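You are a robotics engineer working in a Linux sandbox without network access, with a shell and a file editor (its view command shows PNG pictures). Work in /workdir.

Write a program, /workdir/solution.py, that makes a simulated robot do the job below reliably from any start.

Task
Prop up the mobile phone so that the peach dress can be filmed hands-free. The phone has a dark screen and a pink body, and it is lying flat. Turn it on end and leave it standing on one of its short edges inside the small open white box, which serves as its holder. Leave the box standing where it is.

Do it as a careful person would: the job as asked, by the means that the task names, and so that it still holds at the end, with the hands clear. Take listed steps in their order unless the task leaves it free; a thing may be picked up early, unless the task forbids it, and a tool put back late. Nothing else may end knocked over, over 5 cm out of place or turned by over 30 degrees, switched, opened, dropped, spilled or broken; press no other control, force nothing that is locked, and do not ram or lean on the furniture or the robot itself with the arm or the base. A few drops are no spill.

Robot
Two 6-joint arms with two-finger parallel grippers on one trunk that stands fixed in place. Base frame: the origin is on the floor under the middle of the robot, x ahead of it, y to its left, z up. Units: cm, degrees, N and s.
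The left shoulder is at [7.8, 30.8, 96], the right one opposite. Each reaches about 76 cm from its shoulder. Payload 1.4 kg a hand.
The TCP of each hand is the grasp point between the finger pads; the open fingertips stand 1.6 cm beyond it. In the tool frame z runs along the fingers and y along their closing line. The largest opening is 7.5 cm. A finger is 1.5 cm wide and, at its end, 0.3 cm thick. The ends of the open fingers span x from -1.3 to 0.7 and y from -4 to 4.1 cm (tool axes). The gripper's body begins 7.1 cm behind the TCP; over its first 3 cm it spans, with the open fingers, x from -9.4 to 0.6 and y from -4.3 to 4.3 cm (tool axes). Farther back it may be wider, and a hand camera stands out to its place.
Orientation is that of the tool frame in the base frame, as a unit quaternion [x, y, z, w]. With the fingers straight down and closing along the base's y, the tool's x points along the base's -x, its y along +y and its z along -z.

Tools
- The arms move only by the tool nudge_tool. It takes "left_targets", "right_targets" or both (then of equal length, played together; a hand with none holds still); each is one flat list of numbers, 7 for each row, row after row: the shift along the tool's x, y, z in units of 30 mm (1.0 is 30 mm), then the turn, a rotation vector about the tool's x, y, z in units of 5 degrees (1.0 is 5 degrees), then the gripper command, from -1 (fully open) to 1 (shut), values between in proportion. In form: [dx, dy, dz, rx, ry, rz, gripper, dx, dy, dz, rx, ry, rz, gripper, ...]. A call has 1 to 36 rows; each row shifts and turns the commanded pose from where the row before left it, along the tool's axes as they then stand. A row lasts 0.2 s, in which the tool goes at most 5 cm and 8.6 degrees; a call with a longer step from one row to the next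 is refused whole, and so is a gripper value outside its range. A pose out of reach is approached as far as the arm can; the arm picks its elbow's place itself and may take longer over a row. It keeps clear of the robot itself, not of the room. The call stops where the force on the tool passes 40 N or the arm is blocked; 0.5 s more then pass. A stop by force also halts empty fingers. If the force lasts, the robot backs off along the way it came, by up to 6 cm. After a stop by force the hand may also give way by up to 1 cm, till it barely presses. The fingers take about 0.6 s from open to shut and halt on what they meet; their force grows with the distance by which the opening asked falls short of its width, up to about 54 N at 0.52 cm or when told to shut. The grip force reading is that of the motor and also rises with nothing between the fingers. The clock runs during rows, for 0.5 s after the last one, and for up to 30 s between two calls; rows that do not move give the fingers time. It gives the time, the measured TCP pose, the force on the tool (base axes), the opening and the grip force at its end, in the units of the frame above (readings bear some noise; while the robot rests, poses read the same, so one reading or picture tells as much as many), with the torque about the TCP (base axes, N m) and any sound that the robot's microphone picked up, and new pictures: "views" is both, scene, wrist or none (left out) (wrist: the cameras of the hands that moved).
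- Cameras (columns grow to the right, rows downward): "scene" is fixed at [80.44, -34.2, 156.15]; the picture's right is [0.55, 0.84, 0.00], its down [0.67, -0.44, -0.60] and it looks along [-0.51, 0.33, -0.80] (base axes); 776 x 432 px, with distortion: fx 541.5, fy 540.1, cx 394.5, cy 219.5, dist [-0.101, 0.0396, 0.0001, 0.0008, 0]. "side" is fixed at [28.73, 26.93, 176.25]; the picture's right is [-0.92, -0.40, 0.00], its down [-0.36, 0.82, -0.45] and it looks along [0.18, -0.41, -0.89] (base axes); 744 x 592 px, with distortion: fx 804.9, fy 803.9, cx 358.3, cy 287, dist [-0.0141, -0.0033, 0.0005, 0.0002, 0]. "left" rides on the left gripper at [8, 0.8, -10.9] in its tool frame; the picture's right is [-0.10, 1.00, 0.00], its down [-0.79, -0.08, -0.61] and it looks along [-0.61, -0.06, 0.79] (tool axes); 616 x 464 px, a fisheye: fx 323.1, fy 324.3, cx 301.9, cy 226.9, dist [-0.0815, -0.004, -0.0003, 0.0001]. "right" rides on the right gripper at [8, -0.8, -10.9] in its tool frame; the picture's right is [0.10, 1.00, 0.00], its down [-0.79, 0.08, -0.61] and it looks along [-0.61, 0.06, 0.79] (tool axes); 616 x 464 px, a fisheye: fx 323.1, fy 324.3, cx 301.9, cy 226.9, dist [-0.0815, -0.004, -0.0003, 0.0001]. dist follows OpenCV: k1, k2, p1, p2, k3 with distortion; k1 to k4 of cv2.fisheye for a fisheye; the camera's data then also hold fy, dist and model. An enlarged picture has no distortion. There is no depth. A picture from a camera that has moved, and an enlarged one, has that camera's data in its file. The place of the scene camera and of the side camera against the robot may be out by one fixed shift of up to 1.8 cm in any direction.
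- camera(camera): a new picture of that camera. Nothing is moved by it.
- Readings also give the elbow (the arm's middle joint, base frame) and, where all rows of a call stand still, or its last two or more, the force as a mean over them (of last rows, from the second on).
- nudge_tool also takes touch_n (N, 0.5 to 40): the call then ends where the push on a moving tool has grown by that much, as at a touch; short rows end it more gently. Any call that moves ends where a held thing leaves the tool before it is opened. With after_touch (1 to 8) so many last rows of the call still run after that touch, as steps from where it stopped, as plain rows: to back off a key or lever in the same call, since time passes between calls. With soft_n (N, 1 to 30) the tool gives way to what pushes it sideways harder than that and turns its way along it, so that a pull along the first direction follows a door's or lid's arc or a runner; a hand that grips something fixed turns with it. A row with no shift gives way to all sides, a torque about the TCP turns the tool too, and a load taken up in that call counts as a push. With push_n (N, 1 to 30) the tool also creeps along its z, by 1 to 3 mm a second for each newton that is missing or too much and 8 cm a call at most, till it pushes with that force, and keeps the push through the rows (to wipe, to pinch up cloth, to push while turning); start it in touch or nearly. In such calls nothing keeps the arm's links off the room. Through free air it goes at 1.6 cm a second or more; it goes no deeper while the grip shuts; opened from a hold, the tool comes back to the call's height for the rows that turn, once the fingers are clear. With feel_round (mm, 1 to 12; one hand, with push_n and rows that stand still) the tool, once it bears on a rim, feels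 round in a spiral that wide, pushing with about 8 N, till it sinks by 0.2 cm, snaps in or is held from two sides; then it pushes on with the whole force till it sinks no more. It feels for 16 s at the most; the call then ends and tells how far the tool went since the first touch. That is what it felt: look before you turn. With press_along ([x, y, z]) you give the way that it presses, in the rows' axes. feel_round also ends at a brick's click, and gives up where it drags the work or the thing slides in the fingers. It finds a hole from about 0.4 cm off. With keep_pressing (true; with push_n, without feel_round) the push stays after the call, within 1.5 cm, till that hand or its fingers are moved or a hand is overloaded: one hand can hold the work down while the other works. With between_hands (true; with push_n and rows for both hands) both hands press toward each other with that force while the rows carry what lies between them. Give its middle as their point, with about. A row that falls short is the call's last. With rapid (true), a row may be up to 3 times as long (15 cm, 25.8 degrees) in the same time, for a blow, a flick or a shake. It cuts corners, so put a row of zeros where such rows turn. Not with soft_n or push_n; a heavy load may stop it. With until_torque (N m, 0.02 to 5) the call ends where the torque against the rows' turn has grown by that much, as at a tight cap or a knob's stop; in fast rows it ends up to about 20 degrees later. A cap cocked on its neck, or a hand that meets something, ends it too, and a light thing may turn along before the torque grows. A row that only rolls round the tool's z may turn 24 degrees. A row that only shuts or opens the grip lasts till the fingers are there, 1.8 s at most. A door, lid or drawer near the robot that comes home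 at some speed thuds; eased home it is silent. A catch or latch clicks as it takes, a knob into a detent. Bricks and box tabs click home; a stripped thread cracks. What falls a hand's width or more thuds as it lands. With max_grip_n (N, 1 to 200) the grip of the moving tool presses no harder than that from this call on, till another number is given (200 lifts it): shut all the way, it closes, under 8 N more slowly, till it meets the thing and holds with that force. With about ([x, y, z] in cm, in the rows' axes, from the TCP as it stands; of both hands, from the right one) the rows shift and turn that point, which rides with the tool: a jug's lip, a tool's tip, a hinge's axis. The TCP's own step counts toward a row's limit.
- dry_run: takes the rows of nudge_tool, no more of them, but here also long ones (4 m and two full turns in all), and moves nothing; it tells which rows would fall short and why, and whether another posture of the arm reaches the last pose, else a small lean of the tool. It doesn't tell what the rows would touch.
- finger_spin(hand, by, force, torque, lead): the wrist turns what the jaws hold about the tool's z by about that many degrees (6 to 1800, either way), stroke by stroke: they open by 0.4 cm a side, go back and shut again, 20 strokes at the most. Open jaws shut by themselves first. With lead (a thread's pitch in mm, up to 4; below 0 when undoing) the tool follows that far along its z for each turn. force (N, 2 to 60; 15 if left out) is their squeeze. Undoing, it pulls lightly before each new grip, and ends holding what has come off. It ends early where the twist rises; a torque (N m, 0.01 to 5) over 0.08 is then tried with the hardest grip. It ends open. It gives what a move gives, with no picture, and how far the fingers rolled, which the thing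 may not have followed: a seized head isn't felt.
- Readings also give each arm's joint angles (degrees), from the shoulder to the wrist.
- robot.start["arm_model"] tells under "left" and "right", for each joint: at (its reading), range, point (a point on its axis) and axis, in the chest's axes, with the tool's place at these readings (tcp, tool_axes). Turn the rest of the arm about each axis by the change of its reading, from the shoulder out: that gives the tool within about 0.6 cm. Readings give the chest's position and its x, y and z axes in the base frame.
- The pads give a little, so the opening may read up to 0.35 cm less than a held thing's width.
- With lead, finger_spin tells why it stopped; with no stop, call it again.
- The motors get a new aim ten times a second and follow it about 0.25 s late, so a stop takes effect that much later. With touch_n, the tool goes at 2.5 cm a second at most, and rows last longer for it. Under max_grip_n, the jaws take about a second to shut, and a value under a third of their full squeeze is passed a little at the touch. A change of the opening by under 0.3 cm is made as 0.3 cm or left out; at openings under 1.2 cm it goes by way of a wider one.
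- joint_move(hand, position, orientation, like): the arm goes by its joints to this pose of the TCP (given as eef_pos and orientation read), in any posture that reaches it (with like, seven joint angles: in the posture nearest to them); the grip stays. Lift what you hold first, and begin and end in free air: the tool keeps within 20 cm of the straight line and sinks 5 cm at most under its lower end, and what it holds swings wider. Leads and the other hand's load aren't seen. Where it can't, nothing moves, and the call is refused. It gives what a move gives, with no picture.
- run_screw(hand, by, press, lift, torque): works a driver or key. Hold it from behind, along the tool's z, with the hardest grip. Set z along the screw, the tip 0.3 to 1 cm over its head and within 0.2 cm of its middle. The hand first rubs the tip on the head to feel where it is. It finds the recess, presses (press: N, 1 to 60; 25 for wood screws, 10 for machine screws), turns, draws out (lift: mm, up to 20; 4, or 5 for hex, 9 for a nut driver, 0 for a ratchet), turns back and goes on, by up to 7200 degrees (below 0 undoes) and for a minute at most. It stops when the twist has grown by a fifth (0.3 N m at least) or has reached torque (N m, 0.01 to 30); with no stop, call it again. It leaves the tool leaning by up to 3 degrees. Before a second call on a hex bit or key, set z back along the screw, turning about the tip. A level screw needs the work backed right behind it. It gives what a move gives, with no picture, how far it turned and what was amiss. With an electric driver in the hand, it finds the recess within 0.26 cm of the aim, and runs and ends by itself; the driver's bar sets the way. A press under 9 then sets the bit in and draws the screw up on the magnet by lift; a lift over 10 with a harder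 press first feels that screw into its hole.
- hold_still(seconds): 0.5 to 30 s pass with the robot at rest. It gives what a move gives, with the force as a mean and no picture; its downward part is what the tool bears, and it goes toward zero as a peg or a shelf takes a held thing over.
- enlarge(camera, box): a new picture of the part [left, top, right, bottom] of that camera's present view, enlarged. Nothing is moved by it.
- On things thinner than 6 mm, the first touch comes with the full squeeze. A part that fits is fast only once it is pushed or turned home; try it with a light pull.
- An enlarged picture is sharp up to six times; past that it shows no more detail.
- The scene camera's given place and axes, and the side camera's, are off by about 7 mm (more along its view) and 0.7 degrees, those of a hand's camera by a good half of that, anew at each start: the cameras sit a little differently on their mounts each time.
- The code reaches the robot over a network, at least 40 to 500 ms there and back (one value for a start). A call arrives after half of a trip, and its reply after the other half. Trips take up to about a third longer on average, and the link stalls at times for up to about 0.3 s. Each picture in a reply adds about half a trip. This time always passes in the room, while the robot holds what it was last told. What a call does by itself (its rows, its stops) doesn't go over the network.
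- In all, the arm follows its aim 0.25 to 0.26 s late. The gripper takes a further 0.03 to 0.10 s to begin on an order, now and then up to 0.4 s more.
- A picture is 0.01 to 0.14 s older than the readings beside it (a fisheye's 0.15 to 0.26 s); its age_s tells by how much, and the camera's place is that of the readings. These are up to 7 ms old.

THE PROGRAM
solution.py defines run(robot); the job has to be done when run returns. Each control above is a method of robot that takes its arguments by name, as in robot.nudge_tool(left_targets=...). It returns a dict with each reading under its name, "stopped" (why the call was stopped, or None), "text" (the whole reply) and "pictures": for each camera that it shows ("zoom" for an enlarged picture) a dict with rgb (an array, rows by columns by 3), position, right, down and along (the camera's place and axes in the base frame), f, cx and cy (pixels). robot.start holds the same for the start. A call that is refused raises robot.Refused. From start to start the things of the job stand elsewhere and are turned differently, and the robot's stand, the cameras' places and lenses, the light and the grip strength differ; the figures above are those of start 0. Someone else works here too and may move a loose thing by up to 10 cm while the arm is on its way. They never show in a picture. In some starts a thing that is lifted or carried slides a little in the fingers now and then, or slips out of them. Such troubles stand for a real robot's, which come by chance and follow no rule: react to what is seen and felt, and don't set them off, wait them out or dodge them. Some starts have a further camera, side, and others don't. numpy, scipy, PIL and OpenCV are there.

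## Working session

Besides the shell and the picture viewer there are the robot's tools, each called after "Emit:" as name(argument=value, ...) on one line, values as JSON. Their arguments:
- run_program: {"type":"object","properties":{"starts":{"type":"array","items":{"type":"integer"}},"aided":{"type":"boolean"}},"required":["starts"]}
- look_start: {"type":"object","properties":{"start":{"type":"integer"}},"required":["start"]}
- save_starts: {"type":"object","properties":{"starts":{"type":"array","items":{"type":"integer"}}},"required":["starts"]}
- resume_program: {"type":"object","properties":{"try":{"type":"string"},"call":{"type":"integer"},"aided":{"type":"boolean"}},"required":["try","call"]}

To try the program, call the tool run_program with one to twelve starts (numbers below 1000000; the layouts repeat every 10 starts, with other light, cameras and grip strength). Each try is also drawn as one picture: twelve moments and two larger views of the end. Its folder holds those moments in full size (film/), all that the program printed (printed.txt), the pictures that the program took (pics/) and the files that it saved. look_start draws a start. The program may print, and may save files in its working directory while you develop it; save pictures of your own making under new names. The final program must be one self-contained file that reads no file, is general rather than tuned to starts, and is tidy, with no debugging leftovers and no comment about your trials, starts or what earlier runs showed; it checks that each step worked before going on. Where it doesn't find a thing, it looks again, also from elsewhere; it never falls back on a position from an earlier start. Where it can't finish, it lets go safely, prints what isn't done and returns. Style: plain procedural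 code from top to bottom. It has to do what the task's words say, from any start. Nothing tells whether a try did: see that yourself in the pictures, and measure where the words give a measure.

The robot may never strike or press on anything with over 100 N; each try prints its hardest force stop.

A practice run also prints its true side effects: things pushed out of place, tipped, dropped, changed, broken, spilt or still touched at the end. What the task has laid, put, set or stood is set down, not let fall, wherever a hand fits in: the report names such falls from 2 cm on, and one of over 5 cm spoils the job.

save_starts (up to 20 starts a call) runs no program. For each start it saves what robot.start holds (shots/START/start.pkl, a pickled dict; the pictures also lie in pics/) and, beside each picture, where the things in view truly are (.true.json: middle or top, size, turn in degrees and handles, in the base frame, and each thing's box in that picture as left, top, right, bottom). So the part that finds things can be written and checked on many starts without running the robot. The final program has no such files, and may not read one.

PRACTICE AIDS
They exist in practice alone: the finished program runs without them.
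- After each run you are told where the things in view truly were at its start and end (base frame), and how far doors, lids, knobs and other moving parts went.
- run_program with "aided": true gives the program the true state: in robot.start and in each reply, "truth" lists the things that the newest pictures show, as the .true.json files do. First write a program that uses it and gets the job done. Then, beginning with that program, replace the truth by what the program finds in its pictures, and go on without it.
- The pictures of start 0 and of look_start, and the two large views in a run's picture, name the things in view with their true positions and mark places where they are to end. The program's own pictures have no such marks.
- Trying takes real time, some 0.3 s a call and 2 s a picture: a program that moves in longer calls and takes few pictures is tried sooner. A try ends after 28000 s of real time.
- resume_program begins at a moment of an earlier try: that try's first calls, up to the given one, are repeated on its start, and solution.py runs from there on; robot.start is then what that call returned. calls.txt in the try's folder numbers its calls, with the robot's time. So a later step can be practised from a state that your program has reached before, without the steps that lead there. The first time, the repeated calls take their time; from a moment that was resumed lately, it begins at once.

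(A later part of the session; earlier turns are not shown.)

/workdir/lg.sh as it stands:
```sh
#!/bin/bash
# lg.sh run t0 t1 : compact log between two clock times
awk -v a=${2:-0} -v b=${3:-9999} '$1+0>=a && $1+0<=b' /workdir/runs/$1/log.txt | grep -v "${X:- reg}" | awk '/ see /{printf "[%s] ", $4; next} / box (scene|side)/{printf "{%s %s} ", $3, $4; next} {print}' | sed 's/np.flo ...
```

Emit:
run_program(starts=[0,1,3,4,5,6,7,8], aided=true)

```text
start 0: the program ran to its end; ended at 260 s after 185 calls; force stops 0; side effects: none; picture: runs/020_start0/film.png
truly, at the start (base frame, cm): phone middle [54.0, 6.0, 84.6], turned -90.0 degrees; small gift box top [44.9, -25.6, 80.3], turned -177.0 degrees; small gift box middle [44.9, -25.6, 84.8], turned -177.0 degrees; record key middle [54.0, 0.2, 85.2], slid to -0.0 (shut 0.0, open 0.2); tape dispenser middle [52.0, -41.0, 83.6], turned -90.0 degrees; glasses case lid middle [54.0, 6.0, 83.5], turned to -0.0 degrees (shut 0.0, open 105.0); glasses case middle [54.0, 6.0, 81.0], turned -90.0 degrees
truly, at the end (base frame, cm): phone middle [43.5, -25.3, 87.7], turned -5.0 degrees; small gift box top [44.9, -25.6, 80.3], turned -177.0 degrees; small gift box middle [44.9, -25.6, 84.8], turned -177.0 degrees; record key middle [45.4, -25.4, 82.2], slid to -0.0 (shut 0.0, open 0.2); tape dispenser middle [52.0, -41.0, 83.6], turned -90.0 degrees
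truly, parts that move: record key slides from 0 (shut) to 2 (open) mm: -0 at the start, -0 to -0 on the way, -0 at the end; glasses case lid turns from 0 (shut) to 105 (open) degrees: -0 at the start, -0 to -0 on the way, -0 at the end; second bench drawer slides from 0 (shut) to 340 (open) mm: 0 at the start, 0 to 0 on the way, 0 at the end; third bench drawer slides from 0 (shut) to 340 (open) mm: -0 at the start, -0 to -0 on the way, -0 at the end
failed at 41
failed at 90
failed at 130
failed at 179
The phone stands in the box.

start 1: the program ran to its end; ended at 358 s after 177 calls; force stops 0; side effects: gift box tipped; gift box was pushed out of place; picture: runs/020_start1/film.png
truly, at the start (base frame, cm): phone middle [49.0, 1.0, 84.6], turned -90.0 degrees; small gift box top [40.9, -21.1, 80.3], turned 166.0 degrees; small gift box middle [40.9, -21.1, 84.8], turned 166.0 degrees; glasses case lid middle [49.0, 1.0, 83.5], turned to -0.0 degrees (shut 0.0, open 105.0); record key middle [49.0, -4.8, 85.2], slid to -0.0 (shut 0.0, open 0.2); glasses case middle [49.0, 1.0, 81.0], turned -90.0 degrees; tape dispenser middle [47.0, -46.0, 83.6], turned -90.0 degrees; polish dauber middle [67.0, -23.0, 83.7], turned -90.0 degrees; third bench drawer middle [55.8, -16.3, 67.3], slid to -0.0 (shut 0.0, open 34.0); polish lid middle [68.0, -14.0, 81.5], turned -90.0 degrees; polish tin middle [68.0, -14.0, 80.8], turned -90.0 degrees
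truly, at the end (base frame, cm): phone middle [44.5, -4.9, 83.9], turned -98.0 degrees; small gift box top [42.2, -15.8, 84.6], turned 166.0 degrees; tape dispenser middle [47.0, -46.0, 83.6], turned -90.0 degrees; small gift box middle [43.2, -11.4, 84.6], turned 166.0 degrees; second bench drawer middle [55.8, 34.2, 67.3], slid to 0.0 (shut 0.0, open 34.0)
truly, parts that move: glasses case lid turns from 0 (shut) to 105 (open) degrees: -0 at the start, -0 to -0 on the way, 0 at the end; record key slides from 0 (shut) to 2 (open) mm: -0 at the start, -0 to -0 on the way, -0 at the end; third bench drawer slides from 0 (shut) to 340 (open) mm: -0 at the start, -0 to -0 on the way, -0 at the end; second bench drawer slides from 0 (shut) to 340 (open) mm: 0 at the start, 0 to 0 on the way, 0 at the end
failed at 124
failed at 176
failed at 232
failed at 289
failed at 344
Not done: the phone does not stand in the box; the box or the phone is not in sight.

start 3: the program ran to its end; ended at 287 s after 193 calls; force stops 0; side effects: gift box tipped; gift box was pushed out of place; picture: runs/020_start3/film.png
truly, at the start (base frame, cm): phone middle [54.0, 11.0, 84.6], turned -90.0 degrees; small gift box top [52.6, -9.2, 80.3], turned -81.0 degrees; small gift box middle [52.6, -9.2, 84.8], turned -81.0 degrees; glasses case lid middle [54.0, 11.0, 83.5], turned to -0.0 degrees (shut 0.0, open 105.0); record key middle [54.0, 5.2, 85.2], slid to -0.0 (shut 0.0, open 0.2); glasses case middle [54.0, 11.0, 81.0], turned -90.0 degrees; tape dispenser middle [52.0, -36.0, 83.6], turned -90.0 degrees; third bench drawer middle [60.8, -6.3, 67.3], slid to -0.0 (shut 0.0, open 34.0); polish dauber middle [72.0, -13.0, 83.7], turned -90.0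 degrees
truly, at the end (base frame, cm): phone middle [70.7, -8.0, 83.3], turned -179.0 degrees; small gift box top [59.6, -8.1, 84.6], turned -89.0 degrees; tape dispenser middle [52.0, -36.0, 83.6], turned -90.0 degrees; glasses case lid middle [54.2, 11.0, 83.5], turned to -0.0 degrees (shut 0.0, open 105.0); glasses case middle [54.2, 11.0, 81.0], turned -89.0 degrees
truly, parts that move: glasses case lid turns from 0 (shut) to 105 (open) degrees: -0 at the start, -0 to -0 on the way, -0 at the end; record key slides from 0 (shut) to 2 (open) mm: -0 at the start, -0 to -0 on the way, -0 at the end; third bench drawer slides from 0 (shut) to 340 (open) mm: -0 at the start, -0 to -0 on the way, -0 at the end; second bench drawer slides from 0 (shut) to 340 (open) mm: 0 at the start, 0 to 0 on the way, 0 at the end
failed at 100
failed at 138
failed at 184
failed at 230
failed at 275
Not done: the phone does not stand in the box; the box or the phone is not in sight.

start 4: the program ran to its end; ended at 125 s after 71 calls; force stops 0; side effects: none; picture: runs/020_start4/film.png
truly, at the start (base frame, cm): phone middle [59.0, 11.0, 84.6], turned -90.0 degrees; small gift box top [52.8, -6.4, 80.3], turned 109.0 degrees; small gift box middle [52.8, -6.4, 84.8], turned 109.0 degrees; record key middle [59.0, 5.2, 85.2], slid to -0.0 (shut 0.0, open 0.2); glasses case lid middle [59.0, 11.0, 83.5], turned to -0.0 degrees (shut 0.0, open 105.0); glasses case middle [59.0, 11.0, 81.0], turned -90.0 degrees; tape dispenser middle [57.0, -36.0, 83.6], turned -90.0 degrees
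truly, at the end (base frame, cm): phone middle [55.2, -5.4, 87.8], turned 120.0 degrees; small gift box top [54.9, -5.6, 80.3], turned 107.0 degrees; tape dispenser middle [57.0, -36.0, 83.6], turned -90.0 degrees; glasses case lid middle [58.9, 11.2, 83.5], turned to -0.0 degrees (shut 0.0, open 105.0)
truly, parts that move: record key slides from 0 (shut) to 2 (open) mm: -0 at the start, -0 to -0 on the way, -0 at the end; glasses case lid turns from 0 (shut) to 105 (open) degrees: -0 at the start, -0 to -0 on the way, -0 at the end; second bench drawer slides from 0 (shut) to 340 (open) mm: 0 at the start, 0 to 0 on the way, 0 at the end; third bench drawer slides from 0 (shut) to 340 (open) mm: -0 at the start, -0 to -0 on the way, -0 at the end
failed at 115
The phone stands in the box.

start 5: the program ran to its end; ended at 349 s after 176 calls; force stops 0; side effects: gift box tipped; spectacle case was pushed out of place; gift box was pushed out of place; picture: runs/020_start5/film.png
truly, at the start (base frame, cm): phone middle [54.0, 11.0, 84.6], turned -90.0 degrees; small gift box top [47.6, -2.8, 80.3], turned 105.0 degrees; glasses case lid middle [54.0, 11.0, 83.5], turned to -0.0 degrees (shut 0.0, open 105.0); small gift box middle [47.6, -2.8, 84.8], turned 105.0 degrees; record key middle [54.0, 5.2, 85.2], slid to -0.0 (shut 0.0, open 0.2); glasses case middle [54.0, 11.0, 81.0], turned -90.0 degrees; tape dispenser middle [52.0, -36.0, 83.6], turned -90.0 degrees
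truly, at the end (base frame, cm): phone middle [52.1, 4.2, 80.5], turned 151.0 degrees; small gift box top [53.2, -8.5, 83.1], turned -22.0 degrees; tape dispenser middle [52.0, -36.0, 83.6], turned -90.0 degrees; small gift box middle [49.0, -6.8, 83.1], turned -22.0 degrees; record key middle [47.1, 7.0, 81.1], slid to -0.0 (shut 0.0, open 0.2)
truly, parts that move: glasses case lid turns from 0 (shut) to 105 (open) degrees: -0 at the start, -0 to -0 on the way, -0 at the end; record key slides from 0 (shut) to 2 (open) mm: -0 at the start, -0 to -0 on the way, -0 at the end; third bench drawer slides from 0 (shut) to 340 (open) mm: -0 at the start, -0 to -0 on the way, -0 at the end; second bench drawer slides from 0 (shut) to 340 (open) mm: 0 at the start, 0 to 0 on the way, 0 at the end
failed at 92
failed at 146
failed at 193
failed at 242
failed at 290
failed at 338
Not done: the phone does not stand in the box; the box or the phone is not in sight.

start 6: the program ran to its end; ended at 324 s after 188 calls; force stops 0; side effects: gift box tipped; gift box was pushed out of place; picture: runs/020_start6/film.png
truly, at the start (base frame, cm): phone middle [54.0, 1.0, 84.6], turned -90.0 degrees; small gift box top [49.1, -30.4, 80.3], turned 26.0 degrees; small gift box middle [49.1, -30.4, 84.8], turned 26.0 degrees; record key middle [54.0, -4.8, 85.2], slid to -0.0 (shut 0.0, open 0.2); tape dispenser middle [52.0, -46.0, 83.6], turned -90.0 degrees; glasses case lid middle [54.0, 1.0, 83.5], turned to -0.0 degrees (shut 0.0, open 105.0); glasses case middle [54.0, 1.0, 81.0], turned -90.0 degrees; polish dauber middle [72.0, -23.0, 83.7], turned -90.0 degrees; third bench drawer middle [60.8, -16.3, 67.3], slid to -0.0 (shut 0.0, open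 34.0); second bench drawer middle [60.8, 34.2, 67.3], slid to 0.0 (shut 0.0, open 34.0)
truly, at the end (base frame, cm): phone middle [55.0, -25.5, 80.5], turned 116.0 degrees; small gift box top [42.6, -36.5, 83.1], turned -153.0 degrees; small gift box middle [46.7, -34.4, 83.1], turned -153.0 degrees; tape dispenser middle [52.0, -46.0, 83.6], turned -90.0 degrees; record key middle [52.5, -20.3, 81.1], slid to -0.0 (shut 0.0, open 0.2)
truly, parts that move: record key slides from 0 (shut) to 2 (open) mm: -0 at the start, -0 to -0 on the way, -0 at the end; glasses case lid turns from 0 (shut) to 105 (open) degrees: -0 at the start, -0 to -0 on the way, -0 at the end; third bench drawer slides from 0 (shut) to 340 (open) mm: -0 at the start, -0 to -0 on the way, -0 at the end; second bench drawer slides from 0 (shut) to 340 (open) mm: 0 at the start, 0 to 0 on the way, 0 at the end; fourth bench drawer slides from 0 (shut) to 340 (open) mm: 0 at the start, 0 to 0 on the way, 0 at the end
failed at 83
failed at 171
failed at 190
failed at 212
failed at 266
failed at 312
Not done: the phone does not stand in the box; the box or the phone is not in sight.

start 7: the program ran to its end; ended at 172 s after 172 calls; force stops 0; side effects: dauber was pushed out of place; picture: runs/020_start7/film.png
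truly, at the start (base frame, cm): phone middle [49.0, 6.0, 84.6], turned -90.0 degrees; small gift box top [48.8, -18.8, 80.3], turned 75.0 degrees; small gift box middle [48.8, -18.8, 84.8], turned 75.0 degrees; record key middle [49.0, 0.2, 85.2], slid to -0.0 (shut 0.0, open 0.2); glasses case lid middle [49.0, 6.0, 83.5], turned to -0.0 degrees (shut 0.0, open 105.0); glasses case middle [49.0, 6.0, 81.0], turned -90.0 degrees; tape dispenser middle [47.0, -41.0, 83.6], turned -90.0 degrees; polish dauber middle [67.0, -18.0, 83.7], turned -90.0 degrees; third bench drawer middle [55.8, -11.3, 67.3], slid to -0.0 (shut 0.0, open 34.0); polish lid middle [68.0, -9.0, 81.5], turned -90.0 degrees; polish tin middle [68.0, -9.0, 80.8], turned -90.0 degrees; second bench drawer middle [55.8, 39.2, 67.3], slid to 0.0 (shut 0.0, open 34.0)
truly, at the end (base frame, cm): phone middle [64.1, -20.9, 80.6], turned 135.0 degrees; small gift box top [48.5, -20.1, 80.3], turned 61.0 degrees; tape dispenser middle [47.0, -41.0, 83.6], turned -90.0 degrees; small gift box middle [48.5, -20.1, 84.8], turned 61.0 degrees; glasses case lid middle [49.2, 6.0, 83.5], turned to -0.0 degrees (shut 0.0, open 105.0); glasses case middle [49.2, 6.0, 81.0], turned -89.0 degrees; second bench drawer middle [55.8, 39.2, 67.3], slid to 0.0 (shut 0.0, open 34.0)
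truly, parts that move: record key slides from 0 (shut) to 2 (open) mm: -0 at the start, -0 to 0.8 on the way, 0.6 at the end; glasses case lid turns from 0 (shut) to 105 (open) degrees: -0 at the start, -0 to -0 on the way, -0 at the end; third bench drawer slides from 0 (shut) to 340 (open) mm: -0 at the start, -0 to -0 on the way, -0 at the end; second bench drawer slides from 0 (shut) to 340 (open) mm: 0 at the start, 0 to 0 on the way, 0 at the end
failed at 85
failed at 95
failed at 95
failed at 95
failed at 95
failed at 95
failed at 95
failed at 95
failed at 95
failed at 95
failed at 95
failed at 95
failed at 95
failed at 95
failed at 95
failed at 95
Not done: the phone does not stand in the box; the phone could not be picked up.

start 8: the program ran to its end; ended at 318 s after 203 calls; force stops 0; side effects: phone key was changed; picture: runs/020_start8/film.png
truly, at the start (base frame, cm): phone middle [54.0, 6.0, 84.6], turned -90.0 degrees; small gift box top [46.2, -22.1, 80.3], turned -3.0 degrees; small gift box middle [46.2, -22.1, 84.8], turned -3.0 degrees; record key middle [54.0, 0.2, 85.2], slid to -0.0 (shut 0.0, open 0.2); glasses case lid middle [54.0, 6.0, 83.5], turned to -0.0 degrees (shut 0.0, open 105.0); glasses case middle [54.0, 6.0, 81.0], turned -90.0 degrees; tape dispenser middle [52.0, -41.0, 83.6], turned -90.0 degrees
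truly, at the end (base frame, cm): phone middle [8.0, -19.5, 5.2], turned 22.0 degrees; small gift box top [45.8, -22.6, 80.3], turned -8.0 degrees; small gift box middle [45.8, -22.6, 84.8], turned -8.0 degrees; tape dispenser middle [52.0, -41.0, 83.6], turned -90.0 degrees
truly, parts that move: record key slides from 0 (shut) to 2 (open) mm: -0 at the start, -0 to -0 on the way, -0 at the end; glasses case lid turns from 0 (shut) to 105 (open) degrees: -0 at the start, -0 to -0 on the way, -0 at the end; second bench drawer slides from 0 (shut) to 340 (open) mm: 0 at the start, 0 to 0 on the way, 0 at the end; third bench drawer slides from 0 (shut) to 340 (open) mm: -0 at the start, -0 to -0 on the way, -0 at the end
failed at 104
failed at 151
failed at 203
failed at 255
failed at 306
Not done: the phone does not stand in the box; the box or the phone is not in sight.
```

```bash
cd /workdir && grep "TRUE phone\|stopped\|shut\|FAILED\|SABOT" runs/020_start0/log.txt | sed 's/  */ /g' | cut -c1-90 | head -24;  X=' reg\|still\|mount\|roll' W=110 ./lg.sh 020_start6 80 215
```

```text
 0.0 TRUE phone [54.0, 6.0, 84.6] -90.0 0
 31.9 shut 7.26
 35.0 TRUE phone [52.9, 7.0, 88.0] -89.0 4
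 39.6 stopped left stopped in row 4 (left hand): the held thing left the tool; the command
 40.8 FAILED the phone could not be passed to the other hand
 47.5 TRUE phone [53.6, 6.9, 84.6] -85.0 0
 79.3 shut 7.33
 82.3 TRUE phone [51.7, 8.1, 87.0] -85.0 1
 88.8 SABOTAGE left_targets 63
 88.8 stopped left dropped on purpose
 89.9 FAILED the phone could not be passed to the other hand
 95.8 TRUE phone [45.6, 7.5, 80.5] -95.0 0
120.3 TRUE phone [46.0, 7.6, 80.5] -93.0 0
127.2 shut 7.26
129.3 stopped left stopped in row 7 (left hand): the held thing left the tool; the command
130.5 FAILED the phone could not be picked up
137.2 TRUE phone [45.9, 8.2, 80.5] -92.0 0
162.0 TRUE phone [46.4, 8.2, 80.5] -89.0 0
168.4 shut 7.26
171.5 TRUE phone [45.4, 9.4, 85.1] -87.0 1
177.4 stopped left , approached as far as the arm can: row 12 (row 12: joint 4 at its end 
178.6 FAILED the phone could not be passed to the other hand
178.6 TRUE phone [44.9, 6.4, 94.3] -51.0 22
187.0 TRUE phone [48.0, 3.0, 94.6] 5.0 59
 82.0 SABOTAGE right_targets 64
 82.0 stopped right dropped on purpose
 83.2 FAILED the phone could not be lowered into the box
 83.2 travel left 0.0 0 0 24
 88.9 travel right 0.0 0 0 20
 93.9 TRUE phone [57.4, -25.9, 80.5] 114.0 0
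 93.9 TRUE small gift box [48.1, -31.3, 84.8] 28.0 0
{scene 0.77} {side 0.76} 93.9 rel 0.20 centre [ 1.42 -0.05 2.75] true [10.75 -0.4 4.3 ] tilt 0 foot [ 0.06 0.0
 93.9 rel 0.12 centre [ 1.91 -0.06 2.77] true [10.75 -0.4 4.3 ] tilt 0 foot [ 0.43 0.08 -4.48] up [ 0.2 -0.02 
 93.9 phone scene 0.44 [ 57.01 -24.6 80.22] [-0.01 -0.01 1. ] -66.0 [0.02 0.61]
 93.9 phone side 0.56 [ 56.9 -25.52 80.55] [-0.01 -0. 1. ] -66.0 [0.04 1.28]
 93.9 plan -9.6 right [4.8 0. 0. ] [-0.98 0. -0.17]
102.1 travel right 0.0 0 0 19
[0.47] 106.9 plan [4.8 0. 0. ] [-0.98 0. -0.17]
106.9 tips [4.37 8.69 9.91] along -9.06 spare 30 [-5.5, -0.7, -0.8]
111.3 TRUE small gift box [47.5, -34.2, 83.1] -155.0 90
[0.51] 111.3 tips [0.82 1.04 2.59] along -0.32 spare 22 [0.4, -0.5, 2.1]
[0.50] 113.6 tips [ 0.46 -0.28 1.3 ] along 0.15 spare 22 [-9.2, 2.3, 1.7]
[0.48] 116.4 tips [ 1.17 -0.04 1.28] along -0.16 spare 22 [6.2, -1.2, 0.4]
119.1 TRUE small gift box [46.7, -34.4, 83.1] -153.0 90
[0.48] 119.1 tips [1.72 0.36 1.5 ] along -0.22 spare 21 [5.7, -0.1, -0.1]
[0.48] 121.2 tips [ 1.04 -0.52 0.93] along 0.16 spare 24 [5.6, -1.1, 0.3]
[0.51] 123.6 tips [-0.12 0.14 1.74] along 0.72 spare 19 [-7.2, 0.2, -0.2]
[0.49] 126.3 tips [ 1.33 -0.1 1.12] along -0.04 spare 21 [6.4, -0.4, -0.3]
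[0.51] 129.1 tips [1.02 1.18 2.61] along -0.12 spare 21 [5.3, -0.8, 0.1]
[0.51] 131.3 tips [0.56 0.42 2.01] along 0.09 spare 23 [0.2, 0.3, 1.2]
[0.49] 135.5 plan [4.8 0. 0. ] [-0.98 0. -0.17]
135.5 tips [3.49 7.14 8.55] along -7.81 spare 33 [6.1, 0.0, -0.3]
[0.52] 139.2 tips [1.16 2.34 3.9 ] along -0.29 spare 23 [0.0, 0.5, 1.6]
[0.50] 141.3 tips [1.08 0.98 2.42] along -0.01 spare 21 [-0.6, 0.2, 1.9]
[0.47] 143.6 tips [ 1.03 -0.8 0.64] along 0.07 spare 23 [-0.5, -0.2, 1.4]
[0.48] 146.0 tips [ 0.79 -0.93 0.33] along 0.20 spare 18 [-7.4, 0.2, 0.9]
[0.50] 148.3 tips [ 0.01 -0.89 0.48] along 0.53 spare 13 [-8.1, -0.7, 0.1]
153.6 TRUE phone [57.9, -25.6, 80.5] 118.0 0
[0.48] 153.6 tips [ 0.01 -0.89 -0.29] along 0.17 spare 0 [-1.0, -1.7, 0.8]
[0.49] 155.7 tips [ 0.11 -0.89 -0.39] along -0.04 spare 0 [-0.2, -0.7, 1.5]
157.2 stopped right , approached as far as the arm can: row 2 (row 2: the arm can't take that pose from this p
159.8 stopped right , approached as far as the arm can: row 3 (row 3: the arm can't take that pose from this p
161.0 TRUE phone [57.5, -25.6, 80.5] 116.0 0
[0.46] 161.0 plan [4.8 0. 0. ] [-0.94 0. -0.34]
161.0 tips [ 0.16 -0.82 -0.56] along -0.22 spare -0 [1.1, -1.0, -2.3]
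[0.50] 165.5 tips [ 0.03 -0.84 -0.75] along -0.17 spare 7 [8.3, 0.1, -0.8]
167.8 shut 7.25
171.1 TRUE phone [54.6, -25.7, 86.2] 116.0 0
{scene 0.26} {side 0.33} 171.1 put -13.4 (180, -9)
171.1 FAILED the phone could not be lowered into the box
{scene 0.23} {side 0.33} 171.1 travel left 0.3 0 0 18
180.5 box left 0.27 [ 40.18 -15.17 82.97] [ -0.81 -0.44 113.41] [-0.87 -0.58 0.02]
180.5 travel left 6.3 0 0 13
185.2 box left 0.25 [ 42.79 -22.06 82.67] [ 0.09 0.04 109.04] [0. 0.09 0.1 ]
185.2 travel left 5.7 0 0 15
190.4 FAILED the box or the phone is not in sight
190.4 travel left 0.0 0 0 16
{scene 0.23} {side 0.27} 195.3 travel left 0.0 0 0 19
202.5 box left 0.28 [ 38.44 -11.53 83.73] [-0.07 -0.68 21.92] [-0.9 0.17 0.23]
202.5 travel left 6.4 0 0 13
207.2 box left 0.23 [ 43.24 -22.1 82.62] [ 0.12 -1.12 112.09] [ 0.33 -0.03 0.04]
207.2 travel left 5.7 0 0 15
212.3 FAILED the box or the phone is not in sight
212.3 travel left 0.0 0 0 17
```

```bash
cd /workdir && cat build.sh && wc -l src/*.py && cat src/a_geometry.py src/b_arm.py
```

```text
#!/bin/bash
cd /workdir/src
cat [a-g]_*.py > /tmp/m_plain.py
grep -v '#D$' /tmp/m_plain.py > /workdir/final.py
cat /tmp/m_plain.py z_debug.py > /workdir/dev/m.py
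if [ "$1" = final ]; then cp /workdir/final.py /workdir/solution.py; else cp /workdir/dev/m.py /workdir/solution.py; fi
python3 -m py_compile /workdir/solution.py /workdir/final.py && wc -l /workdir/final.py
   88 src/a_geometry.py
   95 src/b_arm.py
  187 src/c_plan.py
  207 src/d_vision.py
   86 src/e_motion.py
  223 src/f_look.py
  279 src/g_task.py
   48 src/z_debug.py
 1213 total
"""Stand the phone on its bottom edge in the white box.

One hand takes the phone by its width, the other takes it over by its faces at the camera end and
lowers it into the box. Poses are 4 x 4 frames in cm. The phone's x points to its camera end and its z out
of the screen; the box's x runs along its short side and its z up.
"""
import itertools

import cv2
import numpy as np
from scipy.ndimage import gaussian_filter1d
from scipy.spatial.transform import Rotation
from scipy.special import expit

X, Y, Z = np.eye(3)
HANDS = ("left", "right")
OTHER = {"left": "right", "right": "left"}

# Half sizes of the things, and heights in the room.
PHONE = np.array([7.4, 3.65, 0.5])
SCREEN = np.array([6.99, 3.29, 0.55])
BOX = np.array([3.1, 4.6, 4.85])
WALL = 0.3
INSIDE = 2 * BOX[2] - WALL
TABLE = 80.0
REST = 4.1
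CLUTTER = TABLE + 8.0
HOVER = INSIDE + 3

# The arms: link lengths, joint ranges and the jaws' full opening.
UPPER_ARM, FOREARM, WRIST = 26.4, 25.22, 7.37
WRIST_TO_TCP = np.array([4.43, 0, 16.69])
ELBOW_STRAIGHT = np.radians(13.75)
JOINT_MIN = np.array([-148, -88, 2, -88, 2, -118.0])
JOINT_MAX = np.array([173, 118, 175, 88, 178, 118.0])
OPEN, AJAR = 7.5, 5.0
EYE, GAZE = np.array([8, 0, -10.9]), np.array([-0.61, 0, 0.79])

SETBACKS = 16

state = {}


# ---------------------------------------------------------------- geometry

def unit(v):
    return v / np.maximum(np.linalg.norm(v, axis=-1, keepdims=True), 1e-9)


def frame(axes=np.eye(3), place=(0, 0, 0)):
    axes, place = np.asarray(axes, float), np.asarray(place, float)
    pose = np.zeros(np.broadcast_shapes(axes.shape[:-2], place.shape[:-1]) + (4, 4))
    pose[..., :3, :3], pose[..., :3, 3], pose[..., 3, 3] = axes, place, 1
    return pose


def inverse(pose):
    axes = np.swapaxes(pose[..., :3, :3], -1, -2)
    return frame(axes, -(axes @ pose[..., :3, 3:])[..., 0])


def apply(pose, points):
    points = np.asarray(points, float)
    if points.ndim == 1:
        return pose[..., :3, :3] @ points + pose[..., :3, 3]
    return points @ np.swapaxes(pose[..., :3, :3], -1, -2) + pose[..., None, :3, 3]


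def turn(degrees):
    return Rotation.from_rotvec(np.radians(degrees)).as_matrix()


def turn_of(axes):
    return np.degrees(Rotation.from_matrix(axes).as_rotvec())


def shifted(pose, shift):
    return frame(place=shift) @ pose


def angle_between(a, b):
    return np.degrees(np.arccos(np.clip(unit(a) @ unit(b), -1, 1)))


def heading(direction):
    return np.degrees(np.arctan2(direction[1], direction[0]))


# ---------------------------------------------------------------- the arms' model

def shoulder(hand):
    return np.array([6.0, 30.0 if hand == "left" else -30.0, 96.0])


def inward(hand, poses):
    """The level direction from these poses toward the hand's shoulder."""
    return unit((shoulder(hand) - poses[..., :3, 3]) * [1, 1, 0])


def joints(hand, pose):
    """Joint angles for tool poses, and the degrees to spare before a limit (below 0: out of reach)."""
    side = np.sign(shoulder(hand)[1])
    wrist = apply(pose, -WRIST_TO_TCP) - shoulder(hand)
    out = unit(wrist * [1, 1, 0])
    x, y, z = (pose[..., :3, k] for k in range(3))
    pitch = np.arctan2((z * out).sum(-1), z[..., 2]) % (2 * np.pi)
    swing = np.arcsin(np.clip((z * np.cross(Z, out)).sum(-1), -1, 1))
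    hinge = np.sin(pitch)[..., None] * Z - np.cos(pitch)[..., None] * out
    roll = np.arctan2((y * hinge).sum(-1), -(x * hinge).sum(-1))
    u = (wrist * out).sum(-1) - 2.0 - WRIST * np.sin(pitch)
    v = wrist[..., 2] - WRIST * np.cos(pitch)
    span = np.hypot(u, v)
    bend = np.arccos(np.clip((span ** 2 - UPPER_ARM ** 2 - FOREARM ** 2) / (2 * UPPER_ARM * FOREARM), -1, 1))
    lift = np.arctan2(u, v) - np.arctan2(FOREARM * np.sin(bend), UPPER_ARM + FOREARM * np.cos(bend))
    elbow = bend + ELBOW_STRAIGHT
    angles = np.degrees(np.stack([-side * np.arctan2(out[..., 1], out[..., 0]), lift, elbow,
                                  pitch - lift - elbow, np.pi / 2 + side * swing, -side * roll], -1))
    spare = np.minimum(angles - JOINT_MIN, JOINT_MAX - angles).min(-1)
    return angles, np.minimum(spare, 5 * (UPPER_ARM + FOREARM - span))


def links(hand, angles):
    """The tool pose for joint angles, and points along the arm from the elbow to the wrist's motor."""
    side = np.sign(shoulder(hand)[1])
    base, lift, elbow, flex, swing, roll = np.radians(np.moveaxis(angles, -1, 0))[..., None]
    out = np.cos(base) * X - side * np.sin(base) * Y
    upper, fore, along, hinge = (np.sin(a) * out + np.cos(a) * Z for a in (
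        lift, lift + elbow - ELBOW_STRAIGHT, lift + elbow + flex, lift + elbow + flex - np.pi / 2))
    start = shoulder(hand) + 2.0 * out + UPPER_ARM * upper
    wrist = start + FOREARM * fore + WRIST * along
    z = np.sin(swing) * along - side * np.cos(swing) * np.cross(Z, out)
    y = -side * np.sin(roll) * hinge - np.cos(roll) * np.cross(z, hinge)
    axes = np.stack([np.cross(y, z), y, z], -1)
    points = [start + k * FOREARM * fore for k in (0, 0.35, 0.7, 1)] + [wrist, wrist + 6 * hinge]
    return frame(axes, wrist + axes @ WRIST_TO_TCP), np.stack(points, -2)


def hand_balls(opening):
    """Balls (x, y, z, radius) that cover a hand above its fingertips, in the tool frame."""
    half = opening / 2
    side = [(-2, half + 1, -5, 2.4), (-7.5, half + 1.3, -6.8, 1.6), (-2, 2, -9.3, 2.7), (-7, 2, -9.3, 2.7)]
    middle = [(-4.4, 0, -13, 3.5), (8.5, 0, -11.5, 1.8), (3.5, 0, -12.5, 1.2)]
    return np.array(side + [(x, -y, z, r) for x, y, z, r in side] + middle)


def arm_balls(hand, pose, opening=OPEN):
    """Centres and radii of balls that cover an arm at these tool poses."""
    balls = hand_balls(opening)
    points = links(hand, joints(hand, pose)[0])[1]
    return np.concatenate([apply(pose, balls[:, :3]), points], -2), np.r_[balls[:, 3], np.full(6, 4.2)]


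def phone_balls(poses):
    """Balls that cover a carried phone, which hangs lower than the arm reads it."""
    points = np.array(list(itertools.product((-1, 0, 1), (-1, 1), (0,)))) * PHONE
    return apply(poses, points) - 1.5 * Z, np.full(6, 2.0)


def gap(first, second):
    distance = np.linalg.norm(first[0][..., :, None, :] - second[0][..., None, :, :], axis=-1)
    return (distance - first[1][:, None] - second[1]).min((-1, -2))


def hidden(eye, points, balls):
    """Which points the balls hide from the eye."""
    centres, sight = balls[0] - eye, points - eye
    share = np.clip(centres @ sight.T / (sight ** 2).sum(1), 0, 1)
    return (np.linalg.norm(share[..., None] * sight - centres[:, None], axis=2) < balls[1][:, None]).any(0)


def room(balls, floor):
    """How far the balls keep off the box, off the robot's chest and above the given height."""
    centres, radii = balls
    to_box = np.linalg.norm(np.maximum(np.abs(apply(inverse(state["box"]), centres)) - BOX, 0), axis=-1)
    to_chest = np.maximum(centres[..., 0] - 14, centres[..., 2] - 100)
    return (np.min([to_box, to_chest, centres[..., 2] - floor], 0) - radii).min(-1)


def ease(hand, poses, floor):
    """The lesser of the reach and the room (cm) to spare; 3 and more is comfortable."""
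    return np.minimum(joints(hand, poses)[1] / 3, room(arm_balls(hand, poses), floor))
```

```bash
cd /workdir && cat src/c_plan.py src/e_motion.py
```

```text
# ---------------------------------------------------------------- planning

def width_grasp(along, tilt, flip):
    """The tool in the phone's frame, with the fingers on the two long edges."""
    return frame(turn(tilt * Y) @ np.diag([flip, -flip, -1]), along * X)


def face_grasp(tilt, flip):
    """The tool in the phone's frame, with the fingers on the screen and the back at the camera end."""
    return frame(turn(tilt * Z) @ np.stack([-flip * Y, flip * Z, -X], 1), 5.6 * X)


def leaves_foot_free(grasp):
    """Whether the fingers stay above the box when a phone held like this stands in it."""
    return grasp[0, 3] > 3


def backed(pose, distance):
    return pose @ frame(place=-distance * Z)


def slant():
    """The roll with which the jaws come down on the lying phone."""
    return 18 if state["raised"] else 11


def outward(hand, phone):
    """The half turn that gives the lying phone's frame its z up and its y away from the hand's shoulder."""
    up, out = np.sign(phone[2, 2]), np.sign((phone[:3, 3] - shoulder(hand)) @ phone[:3, 1])
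    return frame(np.diag([up * out, out, up]))


def rolled(hand, phone, grasp, roll):
    """A width grasp on the lying phone, rolled so that the finger nearer to the shoulder is the lower."""
    half_turn = outward(hand, phone)
    return phone @ half_turn @ frame(turn(roll * X)) @ half_turn @ grasp


def over(hand, pose):
    """Where a hand waits and looks before it goes down to this pose."""
    return shifted(pose, 5 * Z - 9 * pose[:3, :3] @ GAZE + 3 * inward(hand, pose))


def peeking(hold, above=28, aside=0):
    """The tool in the phone's frame where it looks at a face from the side, before it takes this face grasp."""
    return frame(turn(aside * Z) @ turn(above * unit(np.cross(apply(hold, 8 * X - 20 * Z), Z)))) @ backed(hold, 13)


def standing(way, height):
    """The phone in the box's frame, with its foot this high over the floor; way is (facing, lean)."""
    axes = turn(way[0] * Z) @ turn(way[1] * Y) @ np.stack([Z, -Y, X], 1)
    depth = np.clip(1 - height / INSIDE, 0, 1)
    foot = depth * (1.7 * np.sign(axes[0, 0]) - INSIDE * axes[0, 0]) * X + (WALL - BOX[2] + height) * Z
    return frame(axes, foot + PHONE[0] * axes[:, 0])


def best_put(hand, grasp):
    """(merit, way) of the best way to stand a phone held like this in the box, best with its back to the dress."""
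    ways = list(itertools.product((0, -12, 12, 180, 168, 192), (-4, 4, -9, 9)))
    phones = state["box"] @ np.array([[standing(way, height) for height in (0, 7, HOVER)] for way in ways])
    poses = np.concatenate([phones @ grasp, backed(phones[:, :1] @ grasp, 6)], 1)
    merit = np.minimum(ease(hand, poses, CLUTTER - 2).min(1), 4)
    merit -= [0.4 * (facing % 180 != 0) + 0.4 * (abs(lean) > 4) + 0.1 * (lean > 0) for facing, lean in ways]
    merit -= 0.8 * (phones[:, 0, :3, 2] @ (state["dress"] - state["box"][:3, 3]) > 0)
    merit -= 0.03 * max(np.linalg.norm(state["box"][:3, 3] - shoulder(hand)) - 45, 0)
    return merit.max(), ways[merit.argmax()]


def rank_holds(hand):
    """A hand's face grasps that reach the box, each with its merit and way, the best first."""
    holds = [face_grasp(tilt, flip) for tilt in range(-60, 61, 10) for flip in (1, -1)]
    ranked = sorted(((hold, *best_put(hand, hold)) for hold in holds), key=lambda item: -item[1])
    return [item for item in ranked if item[1] > -1]


def meeting_places(near=None):
    """Poses of the phone low over the middle of the table: of all kinds, or near a given one."""
    random, front = np.random.default_rng(0), state["front"]
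    if near is None:
        axes = Rotation.from_quat(random.normal(size=(12000, 4))).as_matrix()
        places = random.uniform([front, -12, CLUTTER], [front + 8, 12, CLUTTER + 16], (12000, 3))
    else:
        axes = turn(random.normal(size=(3000, 3)) * 10) @ near[:3, :3]
        places = near[:3, 3] + random.normal(size=(3000, 3)) * 2.5
    places[:, 0] = np.maximum(places[:, 0], front)
    places[:, 2] = np.maximum(places[:, 2], CLUTTER + 2 + np.abs(axes[:, 2] * PHONE).sum(1))
    phones = frame(axes, places)
    return phones[room(phone_balls(phones), TABLE) > 3]


def best_meeting(giver, grasp, start, holds, phones):
    """(merit, the phone's pose, the taker's grasp) of the best hand-over to one of the ranked holds."""
    taker = OTHER[giver]
    reach = np.min([joints(giver, backed(phones @ grasp, back))[1] for back in (0, 6)], 0) / 3
    phones, reach = phones[reach > 2], reach[reach > 2]
    giving = arm_balls(giver, phones @ grasp)
    spare = np.minimum(np.minimum(reach, 4), room(giving, CLUTTER))
    effort = np.abs(joints(giver, phones @ grasp)[0] - joints(giver, start)[0]).max(1, initial=0) / 120
    effort += (phones[:, 2, 3] - CLUTTER) / 15
    best = (-np.inf, None, None)
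    for hold, merit, way in holds:
        if merit < best[0]:
            break
        poses = np.array([phones @ hold, phones @ backed(hold, 8), phones @ peeking(hold, -28 * np.sign(grasp[2, 2]))])
        reach = joints(taker, poses)[1].min(0) / 3
        able = reach > 2
        if not able.any():
            continue
        taking, looking = arm_balls(taker, poses[0, able], AJAR), arm_balls(taker, poses[2, able])
        onward = joints(taker, poses[0, able])[0] - joints(taker, state["box"] @ standing(way, HOVER) @ hold)[0]
        other = (giving[0][able], giving[1])
        merits = np.min([spare[able], reach[able], room(taking, CLUTTER), room(looking, CLUTTER),
                         2 + gap(taking, other), gap(looking, other) - 1], 0)
        merits += merit - 4 - effort[able] - np.abs(onward).max(1) / 200
        if merits.max() > best[0]:
            best = (merits.max(), phones[able][merits.argmax()], hold)
    return best


def rank_peeks(taker, phone, hold):
    """Poses from which the taker sees the phone in the other hand, the clearest view first."""
    giving = arm_balls(OTHER[taker], tool(OTHER[taker]))
    points, ranked = apply(phone, np.vstack(top_rim(SCREEN))[:, :3]), []
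    for above, aside in itertools.product((20, 28, 40, -20, -28, -40), (0, -20, 20)):
        pose = phone @ peeking(hold, above, aside)
        merit = min(ease(taker, pose, CLUTTER), gap(arm_balls(taker, pose), giving) - 1, 3)
        merit -= 8 * hidden(apply(pose, EYE), points, giving).mean() + abs(abs(above) - 30) / 20 + abs(aside) / 40 + (above < 0)
        ranked.append((merit, pose, above, aside))
    log("peeks", [(round(float(m), 1), a, b) for m, _, a, b in sorted(ranked, key=lambda item: -item[0])[:3]])  #D
    return [item[1] for item in sorted(ranked, key=lambda item: -item[0])]


def best_roll(hand, phone, grasp):
    """(merit, roll) for the grip: more roll reaches farther, but grips less squarely."""
    pose = rolled(hand, phone, grasp, slant())
    way_down = joints(hand, np.array([shifted(pose, 2 * Z - 2 * inward(hand, pose)), over(hand, pose)]))[1].min() / 3 - 3
    rolls = (8, 12, 15, 18) if state["raised"] else (0, 2)
    poses = np.array([rolled(hand, phone, grasp, roll) for roll in rolls])
    merits = np.minimum(joints(hand, poses)[1] / 3 - 3, np.minimum(room(arm_balls(hand, poses), TABLE - 1), 3))
    merits -= np.array(rolls) / 15
    return min(way_down, merits.max()), rolls[merits.argmax()]


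def best_pick(phone, hands, like=None):
    """(merit, hand, grasp) of the best width grasp on the lying phone: for a hand-over, or straight for the box.

    like: a grasp that it has to resemble."""
    best = (-np.inf, None, None)
    upside, meetings = frame(turn(180 * (phone[2, 2] < 0) * X)), meeting_places()
    for hand in hands:
        holds = rank_holds(OTHER[hand])
        for along, tilt, flip in itertools.product((-3, -1, 4.8), (-38, -30, -20, -10, 0, 10, 20, 30, 38), (1, -1)):
            grasp = upside @ width_grasp(along, tilt, flip)
            if like is not None and np.abs(grasp - like)[:3, :3].max() > 0.35:
                continue
            merit = best_roll(hand, phone, grasp)[0] - (tilt / 30) ** 2
            if merit > max(best[0], -3):
                if leaves_foot_free(grasp):
                    merit += 0.6 * (best_put(hand, grasp)[0] - 8)
                else:
                    merit += 0.6 * (best_meeting(hand, grasp, phone @ grasp, holds, meetings)[0] - 4)
                if merit > best[0]:
                    best = (merit, hand, grasp)
    return best


def best_watch(hand, target, across, others):
    """A new pose from which a hand's camera sees the target, best along the given direction.

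    others: poses of the other hand, which may neither touch this arm nor hide the target."""
    side = np.sign(shoulder(hand)[1])
    places = np.array(list(itertools.product(range(26, 56, 6), side * np.arange(-6, 43, 6), (99, 104, 110))))
    z = unit(target - places)
    y = unit(np.cross(Z, z))
    poses = frame(np.stack([np.cross(y, z), y, z], -1), places)
    poses = np.concatenate([poses @ frame(turn(roll * Z)) for roll in (0, -50, 50, 180)])
    eyes, balls, others = apply(poses, EYE), arm_balls(hand, poses), [arm_balls(OTHER[hand], pose) for pose in others]
    merit = np.min([np.full(len(poses), 4), ease(hand, poses, state["floor"] + 2), poses[:, 2, 3] - state["floor"] - 4]
                   + [gap(balls, other) - 5 for other in others], 0)
    merit += np.abs(unit(target - eyes) @ across) - np.abs(np.linalg.norm(target - eyes, axis=1) - 36) / 15
    merit -= 3 * np.abs(unit(target - eyes)[:, 2] + 0.55)
    merit -= sum(hidden(target + height * Z, eyes, (others[-1][0], others[-1][1] + 1)) for height in (-4, -1, 2)) * 1.5
    merit -= np.abs(joints(hand, poses)[0] - joints(hand, tool(hand))[0]).max(1) / 150
    merit -= 2 * (np.linalg.norm(eyes - apply(tool(hand), EYE), axis=1) < 8)
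    return poses[merit.argmax()]


# ---------------------------------------------------------------- moving

def call(name, **arguments):
    reply = getattr(state["robot"], name)(**arguments)
    state["now"].update(reply)
    return reply


def tool(hand):
    now = state["now"]
    return frame(Rotation.from_quat(now[hand + "_orientation"]).as_matrix(), now[hand + "_eef_pos"])


def follow(hand, poses, pace=2.0, **options):
    """Move the tool from where it is through these poses, pace cm a row at most. False if it was cut short."""
    rows, last = [], tool(hand)
    for pose in poses:
        step = inverse(last) @ pose
        shift, spin = step[:3, 3], turn_of(step[:3, :3])
        bend = abs(joints(hand, pose)[0][2] - joints(hand, last)[0][2])
        count = int(max(np.linalg.norm(shift) / pace, bend / 4 / pace, np.linalg.norm(spin) / 7)) + 1
        rows += [[*turn(-spin * k / count) @ shift / count / 3, *spin / count / 5, state["jaws"][hand]] for k in range(count)]
        last = pose
    rows += 2 * [[0, 0, 0, 0, 0, 0, state["jaws"][hand]]]
    for first in range(0, len(rows), 36):
        reply = call("nudge_tool", **{hand + "_targets": np.ravel(rows[first:first + 36]).tolist()}, **options)
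        if reply["stopped"] or "out of reach" in reply["text"]:
            log("stopped", hand, reply["stopped"] or reply["text"].split("out of reach")[1][:160].split("\n")[0])  #D
            call("hold_still", seconds=0.5)
            return False
    return True


def set_jaws(hand, *openings):
    """Take the jaws through these openings, and give the one they come to."""
    commands = [1 - 2 * opening / OPEN for opening in (*openings, openings[-1])]
    state["jaws"][hand] = commands[-1]
    call("nudge_tool", **{hand + "_targets": [value for command in commands for value in (0, 0, 0, 0, 0, 0, command)]})
    return state["now"][hand + "_opening"]


def holding(hand):
    """Whether the jaws still stand open by what they gripped."""
    if state["now"][hand + "_opening"] < 0.4:
        state["grasps"][hand] = None
    return state["grasps"][hand] is not None


def burden(hand, poses):
    """Balls that cover an arm, with the phone if it holds that, else with its fingertips."""
    centres, radii = arm_balls(hand, poses, state["now"][hand + "_opening"])
    if holding(hand):
        more, more_radii = phone_balls(poses @ inverse(state["grasps"][hand]))
    else:
        more, more_radii = apply(poses, [[-0.5, 4, 0.5], [-0.5, -4, 0.5]]), np.full(2, 1.5)
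    return np.concatenate([centres, more], -2), np.r_[radii, more_radii]


def travel(hand, goal):
    """Go to a pose joint by joint, on an arc that keeps off the box, the clutter and the other arm."""
    start, other = tool(hand), burden(OTHER[hand], tool(OTHER[hand]))
    first, last = joints(hand, start)[0], joints(hand, goal)[0]
    sweep = links(hand, first + np.linspace(0, 1, 21)[:, None] * (last - first))[0]
    steps = inverse(sweep[:-1]) @ sweep[1:]
    rows = np.maximum(np.linalg.norm(steps[:, :3, 3], axis=1) / 2.5, np.linalg.norm(turn_of(steps[:, :3, :3]), axis=1) / 5.5)
    share = np.linspace(0, 1, int(25 * rows.max()) + 3)
    share = 0.5 * share + 0.25 * (1 - np.cos(np.pi * share))
    direct = links(hand, first + share[:, None] * (last - first))[0]
    arcs = []
    for rise, pull in itertools.product((0, 3, 6, 10, 15), (0, 6, 12)):
        poses = shifted(direct, np.sin(np.pi * share)[:, None] ** 0.7 * (rise * Z + pull * inward(hand, direct)))
        balls = burden(hand, poses)
        spare = np.min([joints(hand, poses)[1] / 2, room(balls, state["floor"]), gap(balls, other)], 0)
        wanted = np.minimum(3, np.minimum(spare[0] + 10 * share, spare[-1] + 10 * (1 - share)))
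        arcs.append(((spare - wanted).min() - rise / 20 - pull / (5 if holding(hand) else 20), rise, pull, poses))
    merit, rise, pull, poses = max(arcs, key=lambda arc: arc[0])
    log("travel", hand, "%.1f" % merit, rise, pull, len(poses))  #D
    return follow(hand, [*poses[1:-1], goal], pace=4)


def park(hand):
    goal = frame(np.diag([-1, 1, -1]), [27, 1.25 * shoulder(hand)[1], 101])
    if np.linalg.norm(tool(hand)[:3, 3] - goal[:3, 3]) > 4:
        travel(hand, goal)
```

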